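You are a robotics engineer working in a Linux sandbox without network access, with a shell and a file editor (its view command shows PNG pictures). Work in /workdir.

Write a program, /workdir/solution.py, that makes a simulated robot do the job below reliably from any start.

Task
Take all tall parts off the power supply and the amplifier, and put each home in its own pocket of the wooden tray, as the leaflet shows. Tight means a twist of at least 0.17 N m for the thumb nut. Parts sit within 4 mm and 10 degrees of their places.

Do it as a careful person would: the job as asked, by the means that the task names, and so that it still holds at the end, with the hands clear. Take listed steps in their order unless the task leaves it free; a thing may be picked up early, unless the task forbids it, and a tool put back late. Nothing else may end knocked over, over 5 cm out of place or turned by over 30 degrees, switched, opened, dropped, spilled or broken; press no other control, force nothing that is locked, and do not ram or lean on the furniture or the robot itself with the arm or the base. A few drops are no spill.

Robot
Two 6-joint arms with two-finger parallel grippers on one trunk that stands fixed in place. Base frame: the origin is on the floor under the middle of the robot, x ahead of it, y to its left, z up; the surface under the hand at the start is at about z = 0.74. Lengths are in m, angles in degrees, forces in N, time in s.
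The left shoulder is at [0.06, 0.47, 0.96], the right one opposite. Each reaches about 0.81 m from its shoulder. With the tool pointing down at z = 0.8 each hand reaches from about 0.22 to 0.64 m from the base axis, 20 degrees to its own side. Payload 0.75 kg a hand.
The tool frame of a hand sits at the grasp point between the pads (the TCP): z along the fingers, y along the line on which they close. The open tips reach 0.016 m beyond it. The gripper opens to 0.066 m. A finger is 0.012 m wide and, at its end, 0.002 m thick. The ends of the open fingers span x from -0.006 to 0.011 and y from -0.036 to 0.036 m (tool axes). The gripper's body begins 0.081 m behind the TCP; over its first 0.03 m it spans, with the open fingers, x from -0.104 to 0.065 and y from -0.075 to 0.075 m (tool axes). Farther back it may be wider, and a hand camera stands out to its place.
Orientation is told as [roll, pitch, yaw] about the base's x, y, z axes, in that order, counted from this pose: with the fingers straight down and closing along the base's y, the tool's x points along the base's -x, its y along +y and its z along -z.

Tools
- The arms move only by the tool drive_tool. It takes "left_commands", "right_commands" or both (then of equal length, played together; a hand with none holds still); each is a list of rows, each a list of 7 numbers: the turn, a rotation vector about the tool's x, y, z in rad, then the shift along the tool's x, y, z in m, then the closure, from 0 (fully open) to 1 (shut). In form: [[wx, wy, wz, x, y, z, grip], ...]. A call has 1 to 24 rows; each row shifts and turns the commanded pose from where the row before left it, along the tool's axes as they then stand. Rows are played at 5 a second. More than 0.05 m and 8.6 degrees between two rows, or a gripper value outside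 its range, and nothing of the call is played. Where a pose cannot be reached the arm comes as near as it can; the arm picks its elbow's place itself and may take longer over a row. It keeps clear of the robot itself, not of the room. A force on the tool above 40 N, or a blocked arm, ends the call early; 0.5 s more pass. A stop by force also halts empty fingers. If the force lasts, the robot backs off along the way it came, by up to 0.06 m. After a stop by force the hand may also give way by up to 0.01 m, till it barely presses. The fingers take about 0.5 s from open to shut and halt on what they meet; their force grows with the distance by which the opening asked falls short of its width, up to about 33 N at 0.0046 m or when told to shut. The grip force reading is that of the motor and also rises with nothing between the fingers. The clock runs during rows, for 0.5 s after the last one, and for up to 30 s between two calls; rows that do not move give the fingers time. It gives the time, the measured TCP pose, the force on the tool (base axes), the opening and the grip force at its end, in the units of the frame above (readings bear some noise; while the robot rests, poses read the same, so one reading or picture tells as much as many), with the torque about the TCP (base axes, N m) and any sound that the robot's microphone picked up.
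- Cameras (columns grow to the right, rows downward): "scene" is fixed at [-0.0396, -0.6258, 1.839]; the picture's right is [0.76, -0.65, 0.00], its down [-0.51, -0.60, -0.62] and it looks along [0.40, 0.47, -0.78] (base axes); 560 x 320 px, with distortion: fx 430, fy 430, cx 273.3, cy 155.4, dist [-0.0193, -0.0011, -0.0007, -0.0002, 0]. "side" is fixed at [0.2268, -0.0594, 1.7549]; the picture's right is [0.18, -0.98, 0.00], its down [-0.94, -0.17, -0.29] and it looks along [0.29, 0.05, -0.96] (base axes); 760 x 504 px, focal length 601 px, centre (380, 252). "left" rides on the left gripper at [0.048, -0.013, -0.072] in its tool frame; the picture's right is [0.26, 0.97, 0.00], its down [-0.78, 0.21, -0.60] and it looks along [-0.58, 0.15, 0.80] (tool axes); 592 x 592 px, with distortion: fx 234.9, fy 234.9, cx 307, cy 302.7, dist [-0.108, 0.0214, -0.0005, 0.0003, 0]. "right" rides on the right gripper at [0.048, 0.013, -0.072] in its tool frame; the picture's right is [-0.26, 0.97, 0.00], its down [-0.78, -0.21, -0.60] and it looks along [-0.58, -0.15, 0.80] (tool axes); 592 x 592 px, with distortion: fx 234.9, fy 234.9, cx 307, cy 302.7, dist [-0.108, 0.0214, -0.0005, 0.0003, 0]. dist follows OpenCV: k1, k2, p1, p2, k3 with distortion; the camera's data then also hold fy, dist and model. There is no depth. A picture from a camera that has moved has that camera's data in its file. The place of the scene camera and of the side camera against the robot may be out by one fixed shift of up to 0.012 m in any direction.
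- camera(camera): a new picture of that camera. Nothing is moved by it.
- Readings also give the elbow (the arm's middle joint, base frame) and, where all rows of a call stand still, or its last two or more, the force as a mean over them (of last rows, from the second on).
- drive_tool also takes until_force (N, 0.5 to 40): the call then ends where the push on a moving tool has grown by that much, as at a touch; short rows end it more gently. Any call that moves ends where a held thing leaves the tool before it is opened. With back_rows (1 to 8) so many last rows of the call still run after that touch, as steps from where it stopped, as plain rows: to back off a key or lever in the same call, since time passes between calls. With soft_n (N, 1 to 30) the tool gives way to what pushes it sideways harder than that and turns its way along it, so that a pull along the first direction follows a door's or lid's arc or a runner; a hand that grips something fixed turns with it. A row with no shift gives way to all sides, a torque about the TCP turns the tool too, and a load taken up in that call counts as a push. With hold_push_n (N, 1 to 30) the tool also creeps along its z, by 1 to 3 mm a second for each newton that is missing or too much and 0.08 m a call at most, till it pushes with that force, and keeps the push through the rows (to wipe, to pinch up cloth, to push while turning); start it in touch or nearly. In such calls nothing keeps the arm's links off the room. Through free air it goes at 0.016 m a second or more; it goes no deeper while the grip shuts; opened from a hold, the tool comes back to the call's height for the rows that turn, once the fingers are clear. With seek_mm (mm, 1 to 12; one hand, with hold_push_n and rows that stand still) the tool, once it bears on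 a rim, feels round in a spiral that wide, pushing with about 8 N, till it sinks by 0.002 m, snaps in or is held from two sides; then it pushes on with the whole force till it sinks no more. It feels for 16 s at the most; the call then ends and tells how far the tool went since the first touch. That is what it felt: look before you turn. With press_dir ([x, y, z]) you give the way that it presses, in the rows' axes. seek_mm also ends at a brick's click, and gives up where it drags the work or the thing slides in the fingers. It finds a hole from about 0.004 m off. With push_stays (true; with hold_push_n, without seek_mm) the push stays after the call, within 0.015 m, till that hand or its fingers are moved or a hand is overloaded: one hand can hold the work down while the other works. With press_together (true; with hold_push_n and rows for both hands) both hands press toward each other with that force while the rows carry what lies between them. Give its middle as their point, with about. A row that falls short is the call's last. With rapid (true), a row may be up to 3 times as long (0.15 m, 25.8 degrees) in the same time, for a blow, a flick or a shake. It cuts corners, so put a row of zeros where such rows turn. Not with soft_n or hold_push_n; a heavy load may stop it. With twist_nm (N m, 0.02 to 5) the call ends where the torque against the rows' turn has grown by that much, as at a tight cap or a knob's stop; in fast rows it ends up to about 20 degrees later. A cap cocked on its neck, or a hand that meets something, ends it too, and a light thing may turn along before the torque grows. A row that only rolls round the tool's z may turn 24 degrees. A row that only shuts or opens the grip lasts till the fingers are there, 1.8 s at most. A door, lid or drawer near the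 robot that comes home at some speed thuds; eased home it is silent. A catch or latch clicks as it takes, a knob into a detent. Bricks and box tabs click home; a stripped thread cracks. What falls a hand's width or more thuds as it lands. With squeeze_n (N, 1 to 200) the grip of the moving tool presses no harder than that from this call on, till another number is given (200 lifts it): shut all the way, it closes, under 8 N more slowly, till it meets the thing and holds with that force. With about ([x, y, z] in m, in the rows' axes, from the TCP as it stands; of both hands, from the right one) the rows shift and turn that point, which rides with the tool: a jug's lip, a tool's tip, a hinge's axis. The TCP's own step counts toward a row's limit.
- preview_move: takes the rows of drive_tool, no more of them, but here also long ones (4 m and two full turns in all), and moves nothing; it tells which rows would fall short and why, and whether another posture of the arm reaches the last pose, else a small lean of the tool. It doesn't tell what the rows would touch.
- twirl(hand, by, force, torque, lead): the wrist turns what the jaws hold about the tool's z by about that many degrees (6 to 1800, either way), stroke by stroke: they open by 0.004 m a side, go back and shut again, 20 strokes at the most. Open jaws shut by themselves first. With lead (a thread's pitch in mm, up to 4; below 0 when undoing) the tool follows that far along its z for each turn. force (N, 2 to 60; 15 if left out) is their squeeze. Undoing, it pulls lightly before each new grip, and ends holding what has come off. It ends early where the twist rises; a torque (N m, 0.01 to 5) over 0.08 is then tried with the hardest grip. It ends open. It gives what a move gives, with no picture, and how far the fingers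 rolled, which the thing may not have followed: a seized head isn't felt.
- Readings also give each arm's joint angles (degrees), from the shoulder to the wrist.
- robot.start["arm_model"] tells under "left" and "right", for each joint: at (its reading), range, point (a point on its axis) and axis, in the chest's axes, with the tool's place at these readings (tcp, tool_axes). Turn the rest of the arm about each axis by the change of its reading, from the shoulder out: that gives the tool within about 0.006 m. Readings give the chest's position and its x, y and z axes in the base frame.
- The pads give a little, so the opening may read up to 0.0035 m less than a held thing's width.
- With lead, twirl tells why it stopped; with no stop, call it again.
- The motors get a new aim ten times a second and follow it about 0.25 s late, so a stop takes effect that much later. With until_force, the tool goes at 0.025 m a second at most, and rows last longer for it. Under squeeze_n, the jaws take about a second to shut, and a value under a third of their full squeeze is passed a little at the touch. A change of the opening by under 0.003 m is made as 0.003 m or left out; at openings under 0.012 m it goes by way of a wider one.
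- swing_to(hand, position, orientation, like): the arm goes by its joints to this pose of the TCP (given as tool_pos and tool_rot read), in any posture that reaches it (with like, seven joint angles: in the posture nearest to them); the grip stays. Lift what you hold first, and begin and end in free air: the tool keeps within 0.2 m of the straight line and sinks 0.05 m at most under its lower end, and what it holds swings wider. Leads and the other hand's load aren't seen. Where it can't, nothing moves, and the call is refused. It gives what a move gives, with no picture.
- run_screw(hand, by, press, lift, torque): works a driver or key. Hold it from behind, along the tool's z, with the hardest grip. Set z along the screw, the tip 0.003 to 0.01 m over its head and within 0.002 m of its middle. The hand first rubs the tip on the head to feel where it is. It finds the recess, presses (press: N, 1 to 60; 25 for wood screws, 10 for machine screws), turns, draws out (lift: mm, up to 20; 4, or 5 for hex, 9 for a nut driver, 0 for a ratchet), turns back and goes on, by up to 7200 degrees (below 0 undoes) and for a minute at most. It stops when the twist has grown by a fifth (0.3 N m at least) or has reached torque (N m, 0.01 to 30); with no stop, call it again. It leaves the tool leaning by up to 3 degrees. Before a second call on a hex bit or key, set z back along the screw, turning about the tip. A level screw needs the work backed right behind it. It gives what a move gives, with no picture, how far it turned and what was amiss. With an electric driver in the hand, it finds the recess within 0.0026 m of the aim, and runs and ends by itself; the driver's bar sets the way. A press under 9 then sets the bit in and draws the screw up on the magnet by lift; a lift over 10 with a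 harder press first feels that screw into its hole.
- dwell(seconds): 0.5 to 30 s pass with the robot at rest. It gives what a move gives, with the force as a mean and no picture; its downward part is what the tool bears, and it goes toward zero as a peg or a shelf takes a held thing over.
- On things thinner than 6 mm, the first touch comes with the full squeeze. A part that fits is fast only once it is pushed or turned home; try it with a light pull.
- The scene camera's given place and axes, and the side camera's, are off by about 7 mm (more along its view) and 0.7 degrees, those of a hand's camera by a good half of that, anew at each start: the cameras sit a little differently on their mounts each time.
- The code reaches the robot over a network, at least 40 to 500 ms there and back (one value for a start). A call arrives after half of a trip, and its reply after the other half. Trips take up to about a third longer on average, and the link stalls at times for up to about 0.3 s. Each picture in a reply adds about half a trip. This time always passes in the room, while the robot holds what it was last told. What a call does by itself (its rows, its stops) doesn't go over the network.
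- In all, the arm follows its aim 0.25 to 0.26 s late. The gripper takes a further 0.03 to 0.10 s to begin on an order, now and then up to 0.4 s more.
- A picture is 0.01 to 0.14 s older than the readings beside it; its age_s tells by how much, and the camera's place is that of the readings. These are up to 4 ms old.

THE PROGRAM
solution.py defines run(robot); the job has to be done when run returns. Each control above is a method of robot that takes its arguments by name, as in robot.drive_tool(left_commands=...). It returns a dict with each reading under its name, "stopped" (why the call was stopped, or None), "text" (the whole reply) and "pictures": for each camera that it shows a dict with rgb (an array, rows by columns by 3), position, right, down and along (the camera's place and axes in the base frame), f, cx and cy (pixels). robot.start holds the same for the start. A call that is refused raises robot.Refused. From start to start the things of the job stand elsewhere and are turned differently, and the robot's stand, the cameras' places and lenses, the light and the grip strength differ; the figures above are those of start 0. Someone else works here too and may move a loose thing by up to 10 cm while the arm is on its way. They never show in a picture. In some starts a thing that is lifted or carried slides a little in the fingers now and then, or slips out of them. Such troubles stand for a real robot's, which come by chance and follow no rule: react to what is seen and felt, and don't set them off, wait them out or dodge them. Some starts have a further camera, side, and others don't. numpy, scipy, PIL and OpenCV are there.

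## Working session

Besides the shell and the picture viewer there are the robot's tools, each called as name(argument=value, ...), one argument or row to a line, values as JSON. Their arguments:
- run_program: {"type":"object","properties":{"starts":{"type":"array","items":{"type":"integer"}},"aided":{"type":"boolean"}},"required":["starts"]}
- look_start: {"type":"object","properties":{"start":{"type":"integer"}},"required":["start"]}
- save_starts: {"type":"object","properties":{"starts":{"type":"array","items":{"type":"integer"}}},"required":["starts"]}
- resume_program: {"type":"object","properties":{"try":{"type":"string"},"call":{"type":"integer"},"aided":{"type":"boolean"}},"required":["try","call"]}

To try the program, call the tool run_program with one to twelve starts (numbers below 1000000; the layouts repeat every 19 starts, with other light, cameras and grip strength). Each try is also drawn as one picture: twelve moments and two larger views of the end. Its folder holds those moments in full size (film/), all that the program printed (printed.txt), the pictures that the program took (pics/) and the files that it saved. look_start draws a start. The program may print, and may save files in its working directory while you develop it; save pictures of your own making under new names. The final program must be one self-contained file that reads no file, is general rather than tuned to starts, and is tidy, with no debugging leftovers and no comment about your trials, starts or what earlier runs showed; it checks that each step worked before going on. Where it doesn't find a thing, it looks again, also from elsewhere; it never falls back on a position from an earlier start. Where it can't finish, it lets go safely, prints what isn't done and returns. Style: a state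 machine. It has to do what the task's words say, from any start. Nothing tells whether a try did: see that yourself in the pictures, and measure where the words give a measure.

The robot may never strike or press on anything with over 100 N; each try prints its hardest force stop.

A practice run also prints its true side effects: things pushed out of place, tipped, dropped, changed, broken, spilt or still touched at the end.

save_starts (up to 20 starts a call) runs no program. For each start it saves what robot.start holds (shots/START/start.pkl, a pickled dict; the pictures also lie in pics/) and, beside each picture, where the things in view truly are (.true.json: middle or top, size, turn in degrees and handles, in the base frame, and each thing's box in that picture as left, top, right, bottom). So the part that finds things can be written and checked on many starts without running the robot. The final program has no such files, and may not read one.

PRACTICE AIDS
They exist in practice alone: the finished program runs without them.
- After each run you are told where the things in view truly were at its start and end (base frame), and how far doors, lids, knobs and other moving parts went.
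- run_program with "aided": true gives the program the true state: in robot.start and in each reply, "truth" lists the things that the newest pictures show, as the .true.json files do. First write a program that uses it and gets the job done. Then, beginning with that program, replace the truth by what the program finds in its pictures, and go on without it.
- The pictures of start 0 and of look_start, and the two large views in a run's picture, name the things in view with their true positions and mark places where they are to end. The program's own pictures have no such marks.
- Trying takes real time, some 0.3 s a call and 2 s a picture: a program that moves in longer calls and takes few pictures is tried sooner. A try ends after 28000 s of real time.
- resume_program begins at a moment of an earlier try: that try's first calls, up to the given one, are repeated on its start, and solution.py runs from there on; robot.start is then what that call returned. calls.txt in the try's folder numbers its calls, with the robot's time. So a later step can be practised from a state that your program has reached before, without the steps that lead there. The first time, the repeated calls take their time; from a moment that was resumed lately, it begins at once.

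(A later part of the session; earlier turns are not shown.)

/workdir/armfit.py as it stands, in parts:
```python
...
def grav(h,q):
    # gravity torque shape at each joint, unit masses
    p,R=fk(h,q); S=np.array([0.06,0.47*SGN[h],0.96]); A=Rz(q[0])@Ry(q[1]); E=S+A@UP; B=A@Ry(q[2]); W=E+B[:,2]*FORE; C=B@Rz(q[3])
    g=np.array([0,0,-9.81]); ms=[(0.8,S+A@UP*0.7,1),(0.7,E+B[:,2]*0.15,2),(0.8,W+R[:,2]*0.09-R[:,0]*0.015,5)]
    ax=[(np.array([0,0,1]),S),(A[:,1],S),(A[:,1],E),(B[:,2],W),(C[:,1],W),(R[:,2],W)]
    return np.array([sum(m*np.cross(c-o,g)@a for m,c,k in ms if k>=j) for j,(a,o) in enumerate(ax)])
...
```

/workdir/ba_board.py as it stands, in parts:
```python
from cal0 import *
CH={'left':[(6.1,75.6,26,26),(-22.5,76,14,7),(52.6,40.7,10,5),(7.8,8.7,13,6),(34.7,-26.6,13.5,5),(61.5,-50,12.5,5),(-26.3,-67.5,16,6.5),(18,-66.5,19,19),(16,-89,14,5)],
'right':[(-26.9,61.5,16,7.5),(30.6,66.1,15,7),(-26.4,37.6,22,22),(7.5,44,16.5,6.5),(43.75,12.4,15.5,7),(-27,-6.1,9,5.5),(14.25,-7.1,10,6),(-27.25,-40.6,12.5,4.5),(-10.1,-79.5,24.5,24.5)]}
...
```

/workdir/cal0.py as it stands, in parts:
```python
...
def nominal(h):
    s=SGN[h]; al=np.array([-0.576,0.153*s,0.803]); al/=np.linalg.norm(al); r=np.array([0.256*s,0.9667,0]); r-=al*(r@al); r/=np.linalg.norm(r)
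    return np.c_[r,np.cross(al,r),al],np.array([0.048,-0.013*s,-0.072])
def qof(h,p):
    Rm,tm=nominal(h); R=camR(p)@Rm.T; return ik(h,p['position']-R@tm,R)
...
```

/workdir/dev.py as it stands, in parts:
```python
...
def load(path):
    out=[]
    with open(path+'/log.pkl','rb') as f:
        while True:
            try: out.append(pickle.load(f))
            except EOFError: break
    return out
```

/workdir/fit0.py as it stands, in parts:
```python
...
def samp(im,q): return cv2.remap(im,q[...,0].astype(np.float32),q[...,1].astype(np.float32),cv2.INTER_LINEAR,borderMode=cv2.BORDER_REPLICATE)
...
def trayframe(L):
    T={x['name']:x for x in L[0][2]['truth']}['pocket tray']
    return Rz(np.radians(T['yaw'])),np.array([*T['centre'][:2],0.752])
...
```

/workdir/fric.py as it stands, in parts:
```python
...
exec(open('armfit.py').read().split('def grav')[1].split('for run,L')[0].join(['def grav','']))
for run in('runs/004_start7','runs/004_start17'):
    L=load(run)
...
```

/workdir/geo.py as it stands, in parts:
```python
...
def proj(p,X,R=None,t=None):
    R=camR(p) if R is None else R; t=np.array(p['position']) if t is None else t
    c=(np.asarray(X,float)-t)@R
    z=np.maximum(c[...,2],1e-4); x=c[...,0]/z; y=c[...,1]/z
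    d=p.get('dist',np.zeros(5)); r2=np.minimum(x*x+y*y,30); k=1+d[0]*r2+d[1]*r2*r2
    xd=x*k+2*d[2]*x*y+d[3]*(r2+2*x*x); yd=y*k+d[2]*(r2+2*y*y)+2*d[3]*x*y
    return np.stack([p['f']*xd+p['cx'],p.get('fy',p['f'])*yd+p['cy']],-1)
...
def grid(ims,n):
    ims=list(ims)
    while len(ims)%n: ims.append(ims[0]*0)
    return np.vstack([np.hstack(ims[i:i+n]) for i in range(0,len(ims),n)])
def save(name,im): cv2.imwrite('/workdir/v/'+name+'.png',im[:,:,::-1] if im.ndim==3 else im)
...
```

```bash
cd /workdir
sed -i 's/(34.7,-26.6,13.5,5)/(35,-30,13.5,5)/' ba_board.py; python3 ba_board.py | grep '\[\['; cat > ba_arm.py <<'E'
from cal0 import *
exec(open('armfit.py').read().split('def grav')[1].split('for run,L')[0].join(['def grav','']))
out=pickle.load(open('fit0.pkl','rb')); Ls={r:load(r) for r in set(o[0] for o in out)}; B=pickle.load(open('board.pkl','rb'))
def fk2(h,q,x):
    S=np.array([0.06,0.47*SGN[h],0.96])+x[0:3]
    A=Rot.from_rotvec([x[3],x[4],0]).as_matrix()@Rz(q[0])@Ry(q[1]); E=S+A@(UP*(1+x[5]/.3)); Bm=A@Ry(q[2]); W=E+Bm[:,2]*(FORE+x[6])
    R=Bm@Rz(q[3])@Ry(q[4])@Rz(q[5]); return W+R[:,2]*HAND,R
CAL={}
for run,L in sorted(Ls.items()):
    Rt,tt=trayframe(L); Rb=Rz(-np.pi/2)
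    for h in SGN:
        D=[(qof(h,L[o[1]][2]['pictures'][h]),o[4],o[5],0) for o in out if o[0]==run and o[2]==h and o[6]>200 and o[3]!='step']
        D+=[(qof(h,L[i][2]['pictures'][h]),R,t,1) for rr,i,R,t in B[h][1] if rr==run]
        G=[grav(h,d[0]) for d in D]; Rm,tm=nominal(h); cb=np.array([0.51,0.345*SGN[h],0.7466]); w=np.array([[1,.5][d[3]] for d in D])[:,None]
        def res(x,sg):
            e=[]
            for (q,R,t,k),g in zip(D,G):
                p,Rr=fk2(h,q+x[:6]+x[12:18]*g,x[18:25]); Rc=Rr@Rot.from_rotvec(x[9:12]).as_matrix()@Rm; pc=p+Rr@(tm+x[6:9])
                Ro,to=(Rb,cb+[0,0,x[28]]) if k else (Rz(x[27])@Rt,tt+[x[25],x[26],0])
                e.append(np.r_[(pc-Ro@t-to)*1e3,np.degrees(Rot.from_matrix(Rc@(Ro@R).T).as_rotvec())*3]/0.3)
            return np.r_[np.ravel(e*w),x/sg]
        for name,c,b,l in(('off',1e-6,1e-6,1e-6),('comp',.02,1e-6,1e-6),('base',.02,.005,1e-6),('link',.02,1e-6,.003)):
            sg=np.r_[[.05]*6,[.004]*3,[.007]*3,[c]*6,[b]*5,[l]*2,.0003,.0003,.005,.0003]
            r=least_squares(res,np.zeros(29),args=(sg,),loss='soft_l1',x_scale=sg); x=r.x; e=r.fun[:-29].reshape(-1,6)*.3/[1,1,1,3,3,3]/w
            print(run[-2:],h,name,'%.0f'%r.cost,1.48*np.median(abs(e),0),np.degrees(x[:6]),x[6:9]*1e3,np.degrees(x[9:12]),np.degrees(x[13:17]) if name=='comp' else x[18:23]*1e3 if name=='base' else x[23:25]*1e3 if name=='link' else '')
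            if name=='comp': CAL[run,h]=x
pickle.dump(CAL,open('cal1.pkl','wb'))
E
time python3 ba_arm.py
```

```text
[[6.7, 75.1, 25.7, 26.5], [-21.5, 75.4, 13.2, 6.9], [53.7, 39.4, 10.1, 5.2], [8.5, 7.6, 13.6, 6.5], [35.5, -30.6, 13.5, 4.1], [61.7, -50.2, 12.0, 4.8], [-26.7, -68.1, 16.5, 6.0], [17.8, -67.3, 18.7, 18.6], [14.9, -84.9, 12.2, 13.5]] [  1.28   1.3    3.35  70.12  90.   152.   192.    -0.  ]
[[-27.0, 61.1, 16.3, 8.1], [30.3, 66.0, 15.3, 6.9], [-26.5, 37.8, 22.1, 22.5], [7.2, 44.1, 17.3, 6.9], [43.4, 12.5, 15.5, 7.0], [-26.8, -5.8, 8.9, 5.6], [14.4, -6.7, 10.0, 5.3], [-27.1, -40.2, 12.6, 4.5], [-9.6, -78.4, 24.2, 24.1]] [  1.12   1.13   3.41  70.67  90.   152.   192.     0.  ]
17 left off 171 [0.44 0.36 0.57 0.06 0.11 0.08] [-0.6   0.08 -0.05  2.04  1.25 -1.34] [-3.26  4.36  5.18] [-0.25  0.14 -0.04] 
17 left comp 163 [0.43 0.4  0.5  0.06 0.15 0.05] [-0.58  0.31  0.29  2.06  1.24 -1.33] [-3.04  4.35  4.76] [-0.24  0.24 -0.04] [-0.01 -0.16 -0.5  -0.08]
17 left base 128 [0.28 0.23 0.4  0.04 0.11 0.05] [-0.65 -0.27  0.23  1.99  1.19 -1.33] [-2.63  4.26  5.63] [-0.23  0.11 -0.04] [ 3.76 -0.86  0.28  3.52  1.87]
17 left link 148 [0.25 0.43 0.34 0.05 0.11 0.06] [-0.54 -0.14 -0.15  2.06  1.25 -1.32] [-3.    4.34  5.42] [-0.24  0.2  -0.04] [0.49 1.92]
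17 right off 139 [0.48 0.54 0.59 0.07 0.15 0.16] [-1.64  0.03 -0.31  3.57  1.44 -3.47] [ 5.03 -3.   -4.74] [-0.94 -0.45 -0.02] 
17 right comp 130 [0.52 0.52 0.5  0.07 0.15 0.11] [-1.64  0.29  0.02  3.58  1.37 -3.48] [ 5.37 -3.02 -5.11] [-0.95 -0.34 -0.02] [-0.02 -0.14 -0.56  0.12]
17 right base 83 [0.3  0.16 0.38 0.07 0.12 0.07] [-1.15 -0.34  0.78  3.47  1.31 -3.27] [ 5.67 -2.65 -4.58] [-0.78 -0.38 -0.02] [ 4.28 -3.34 -0.19  3.6   1.26]
17 right link 123 [0.43 0.5  0.5  0.08 0.13 0.11] [-1.65 -0.15 -0.1   3.57  1.39 -3.46] [ 5.48 -3.11 -4.81] [-0.95 -0.38 -0.02] [0.17 1.46]
t7 left off 150 [0.53 0.39 0.52 0.12 0.12 0.1 ] [ 1.08  0.06 -0.62 -2.75  1.69  3.94] [-3.34  1.52  2.69] [ 0.19 -0.25  0.04] 
t7 left comp 140 [0.46 0.39 0.61 0.12 0.11 0.07] [ 1.08  0.7  -1.05 -2.75  1.67  3.93] [-3.43  1.54  2.23] [ 0.19 -0.2   0.04] [-0.07  0.13 -0.36 -0.37]
t7 left base 98 [0.36 0.28 0.26 0.06 0.09 0.05] [ 0.79 -0.05 -0.65 -2.43  1.65  3.67] [-3.22  1.51  2.55] [-0.05 -0.19  0.04] [ 2.23  1.69 -0.65 -5.37  5.63]
t7 left link 139 [0.42 0.45 0.6  0.12 0.12 0.07] [ 1.08  0.47 -0.85 -2.75  1.7   3.93] [-3.52  1.55  1.87] [ 0.19 -0.17  0.04] [-0.77  0.41]
t7 right off 67 [0.29 0.26 0.27 0.04 0.12 0.06] [ 0.38  0.02 -0.16 -1.4   0.18 -4.6 ] [ 2.12 -1.14 -6.91] [ 0.42  0.39 -0.03] 
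t7 right comp 64 [0.27 0.25 0.31 0.05 0.12 0.05] [ 0.37 -0.18  0.27 -1.4   0.18 -4.59] [ 2.32 -1.08 -6.99] [ 0.42  0.46 -0.03] [ 0.03 -0.15 -0.39 -0.02]
t7 right base 56 [0.16 0.21 0.28 0.04 0.11 0.05] [ 0.41 -0.    0.37 -1.33  0.   -4.59] [ 2.45 -0.99 -6.05] [ 0.38  0.32 -0.03] [ 0.86 -0.11  2.43 -2.36 -0.27]
t7 right link 63 [0.22 0.24 0.29 0.04 0.12 0.05] [ 0.37 -0.05  0.04 -1.4   0.13 -4.59] [ 2.37 -1.03 -6.55] [ 0.42  0.41 -0.03] [0.82 0.07]
real	0m23.408s
user	0m23.410s
sys	0m0.200s
```

```bash
cd /workdir; cat > t.py <<'E'
from cal0 import *
CAL=pickle.load(open('cal1.pkl','rb')); L=load('runs/005_start7')
P=[(L[i-1][2][k['camera']+'_finger_gap'],r['pictures'][k['camera']]) for i,(n,k,r,t) in enumerate(L) if n=='camera']
x=CAL['runs/004_start7','left']; Rm,tm=nominal('left'); R=Rot.from_rotvec(x[9:12]).as_matrix()@Rm; t=tm+x[6:9]; p=P[0][1]
def ray(u,k=0):
    u=np.array(u,float)-[888*(k%2),588*(k//2)]; u=(u+.5)/1.5-.5+[0,200]
    n=cv2.undistortPointsIter(u[None,None],K(p),p['dist'],None,None,(3,50,1e-9))[0,0]; return R@np.r_[n,1]
def onplane(u,y,k=0): d=ray(u,k); return (t+d*(y-t[1])/d[1])*1e3
print('right inner',[onplane(u,.033) for u in((583,105),(571,132),(625,445),(662,471),(745,235),(830,245),(885,285),(887,370),(668,472),(725,586))])
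print('left inner',[onplane(u,-.033) for u in((338,47),(337,92),(178,412),(135,438),(165,122),(0,85),(50,586))])
print('half right',[onplane(u,.0165,1) for u in((1414,91),(1404,118),(1437,445),(1465,470),(1545,238),(1610,230),(1665,260),(1682,320),(1660,388),(1490,586))])
def tri(obs):
    A=[];b=[]
    for u,k,g,s in obs:
        d=ray(u,k); d/=np.linalg.norm(d); M=np.eye(3)-np.outer(d,d); A.append(M@np.diag([1,s,1])); b.append(M@(t-[0,s*g/2,0]))
    A=np.vstack(A); b=np.concatenate(b); r=np.linalg.lstsq(A,b,rcond=None)[0]; return r*1e3,np.linalg.norm(A@r-b)*1e3
print('tip',tri([((338,47),0,.066,-1),((583,105),0,.066,1),((1290,61),1,.033,-1),((1414,91),1,.033,1),((466,663),2,0,1)]))
print('root',tri([((152,917),2,0,-1),((779,976),2,0,1)]),tri([((428,958),2,0,-1),((604,972),2,0,1),((1058,330),1,.033,-1),((1660,388),1,.033,1)]))
print('bump',tri([((147,880),2,0,-1),((803,900),2,0,1)]),tri([((245,716),2,0,-1),((740,815),2,0,1)]),tri([((180,780),2,0,-1),((785,845),2,0,1)]))
E
python3 t.py
```

```text
right inner [array([ 8.02, 33.  , 15.83]), array([-0.5 , 33.  , 14.71]), array([-16.79,  33.  , -55.98]), array([ -9.77,  33.  , -60.78]), array([ 21.21,  33.  , -41.79]), array([ 28.04,  33.  , -48.98]), array([ 28.91,  33.  , -54.28]), array([ 23.79,  33.  , -59.47]), array([ -8.59,  33.  , -61.1 ]), array([ -5.94,  33.  , -71.3 ])]
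left inner [array([  8.95, -33.  ,  12.18]), array([ -4.61, -33.  ,  14.29]), array([-11.65, -33.  , -58.04]), array([ -4.6 , -33.  , -62.19]), array([ 23.43, -33.  , -45.1 ]), array([ 32.05, -33.  , -55.03]), array([ -6.68, -33.  , -70.54])]
half right [array([ 7.21, 16.5 , 17.15]), array([-1.11, 16.5 , 16.27]), array([-11.68,  16.5 , -57.31]), array([ -4.97,  16.5 , -61.43]), array([ 21.72,  16.5 , -45.71]), array([ 28.46,  16.5 , -50.39]), array([ 30.69,  16.5 , -55.3 ]), array([ 28.98,  16.5 , -59.13]), array([ 24.66,  16.5 , -61.95]), array([ -4.34,  16.5 , -71.18])]
tip (array([ 7.37,  0.42, 16.75]), np.float64(1.5948022868451093))
root (array([ 18.87,  25.41, -59.94]), np.float64(0.38362842492848986)) (array([ 19.31,   7.13, -60.08]), np.float64(0.779745883090524))
bump (array([ 26.08,  22.77, -58.85]), np.float64(3.1478342637026806)) (array([ 25.34,  25.16, -45.74]), np.float64(0.16872843620012937)) (array([ 26.22,  25.43, -52.48]), np.float64(2.4489544739262494))
```

```bash
cd /workdir; cat > ba_finger.py <<'E'
from cal0 import *
CAL=pickle.load(open('cal1.pkl','rb')); keys=list(CAL)
V=[]
for run,key in (('runs/005_start7','runs/004_start7'),('runs/004_start7',)*2,('runs/004_start17',)*2):
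    L=load(run); c=0
    for i,(n,k,r,t) in enumerate(L):
        if n=='camera' and t in('finger','view'):
            h=k['camera']; g=L[i-1][2][h+'_finger_gap']; c+=1
            if (t=='view' and c%5==0) or (t=='finger' and g>0.01): V.append((keys.index((key,h)),h,g,r['pictures'][h]))
def model(x,g):
    P=[];T=[];I=[]
    for s in(1,-1):
        for a,b,n,inn in(([x[0],x[1],14],[x[2],x[3],-15],14,[0,0,-10]),([x[4],x[5],12],[x[6],x[7],-48],20,[8,8,-30]),([x[0]-3,x[8],x[9]],[x[4]+2,x[8],x[9]],3,[3,3,0])):
            a=np.array(a,float);b=np.array(b,float); f=np.array([1,s,1])
            for u in np.linspace(0,1,n): P.append((a+(b-a)*u+[0,g*500,0])*f); T.append((b-a)*f); I.append((np.array(inn)+[0,g*500,0])*f)
    return np.array(P)/1e3,np.array(T)/1e3,np.array(I)/1e3
def mnt(h,d): Rm,tm=nominal(h); return Rot.from_rotvec(d[3:]).as_matrix()@Rm,tm+d[:3]
def meas(p,x,g,R,t,rad):
    X,T,I=model(x,g); u=proj(p,X,R,t); tt=proj(p,X+T*.01,R,t)-u; tt/=np.linalg.norm(tt,axis=1)[:,None]; n=np.c_[-tt[:,1],tt[:,0]]
    n*=-np.sign(((proj(p,I,R,t)-u)*n).sum(1))[:,None]
    im=p['rgb'].astype(np.float32).mean(2); s=np.arange(-rad-1,rad+1.01,0.5)
    prof=sum(samp(im,u[:,None]+n[:,None]*s[None,:,None]+tt[:,None]*k) for k in(-1,0,1))/3
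    gr=(prof[:,2:]-prof[:,:-2]); s=s[1:-1]; w=gr*(np.minimum.accumulate(prof[:,::-1],1)[:,::-1][:,:-2]>-1)*(np.maximum.accumulate(prof,1)[:,:-2]<90)
    j=np.argmax(w[:,1:-1],1)+1; i=np.arange(len(u)); a,b,c=gr[i,j-1],gr[i,j],gr[i,j+1]
    off=s[j]+0.25*np.clip((a-c)/np.minimum(a-2*b+c,-1e-6),-1,1)
    return u+n*off[:,None],n,(b>8)&(b>=a)&(b>=c)
x=np.array([7.4,2,14,12,-2,0,-12,5,0,16.5]); M0=np.array([CAL[k][6:12] for k in keys]); M=M0.copy()
for rad in(14,8,4,3,2):
    ms=[meas(p,x,g,*mnt(h,M[k]),rad) for k,h,g,p in V]
    def res(z):
        Mz=M0+z[10:].reshape(4,6)*([1e-3]*3+[1e-2]*3)
        e=[((proj(p,model(z[:10],g)[0][ok],*mnt(h,Mz[k]))-m[ok])*n[ok]).sum(1)*(1 if g<.06 else .5) for (k,h,g,p),(m,n,ok) in zip(V,ms)]
        return np.r_[np.concatenate(e)/.3,z[10:]/np.tile([.4,.4,.6,.2,.2,.5],4),(z[:10]-x)/10]
    r=least_squares(res,np.r_[x,((M-M0)/([1e-3]*3+[1e-2]*3)).ravel()],loss='cauchy',f_scale=rad/2,max_nfev=15); x=r.x[:10]; M=M0+r.x[10:].reshape(4,6)*([1e-3]*3+[1e-2]*3)
    print(rad,np.median(abs(r.fun))*.3,x)
print((M-M0)*([1e3]*3+[57.3]*3))
O=[]
for j in(0,2,7,20,30,40):
    k,h,g,p=V[min(j,len(V)-1)]; im=cv2.resize((255*(p['rgb']/255.)**.6).astype(np.uint8),None,fx=2,fy=2)
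    for u in proj(p,model(x,g)[0],*mnt(h,M[k])): cv2.circle(im,tuple(((u*2+.5)).round().astype(int)),1,(255,0,0),-1)
    O.append(im[420:1020,300:900])
save('a',grid(O,3))
E
time python3 ba_finger.py
```

```text
14 0.08135062197865128 [  8.12   2.72  14.14  14.34  -3.11   0.38 -23.22   6.09  -0.08  15.18]
8 0.05335702915833765 [  8.04   2.81  13.94  14.94  -3.1    0.29 -25.07   6.35  -0.04  15.13]
4 0.03691526161541788 [  8.08   2.69  13.92  15.    -2.98   0.24 -25.13   6.37  -0.05  15.08]
3 0.0350998903490565 [  8.07   2.73  13.91  15.05  -2.96   0.23 -25.14   6.38  -0.06  15.07]
2 0.035136764090227104 [  8.09   2.74  13.93  15.08  -2.97   0.23 -25.19   6.4   -0.07  15.1 ]
[[ 0.24 -0.71  0.09 -0.15 -0.05 -0.39]
 [-0.2   0.44  1.11  0.35  0.03  0.09]
 [ 0.21  0.13 -0.33 -0.48  0.03  0.71]
 [-0.25  0.04 -0.09  0.08 -0.03 -0.27]]
real	0m24.203s
user	0m26.879s
sys	0m0.224s
```

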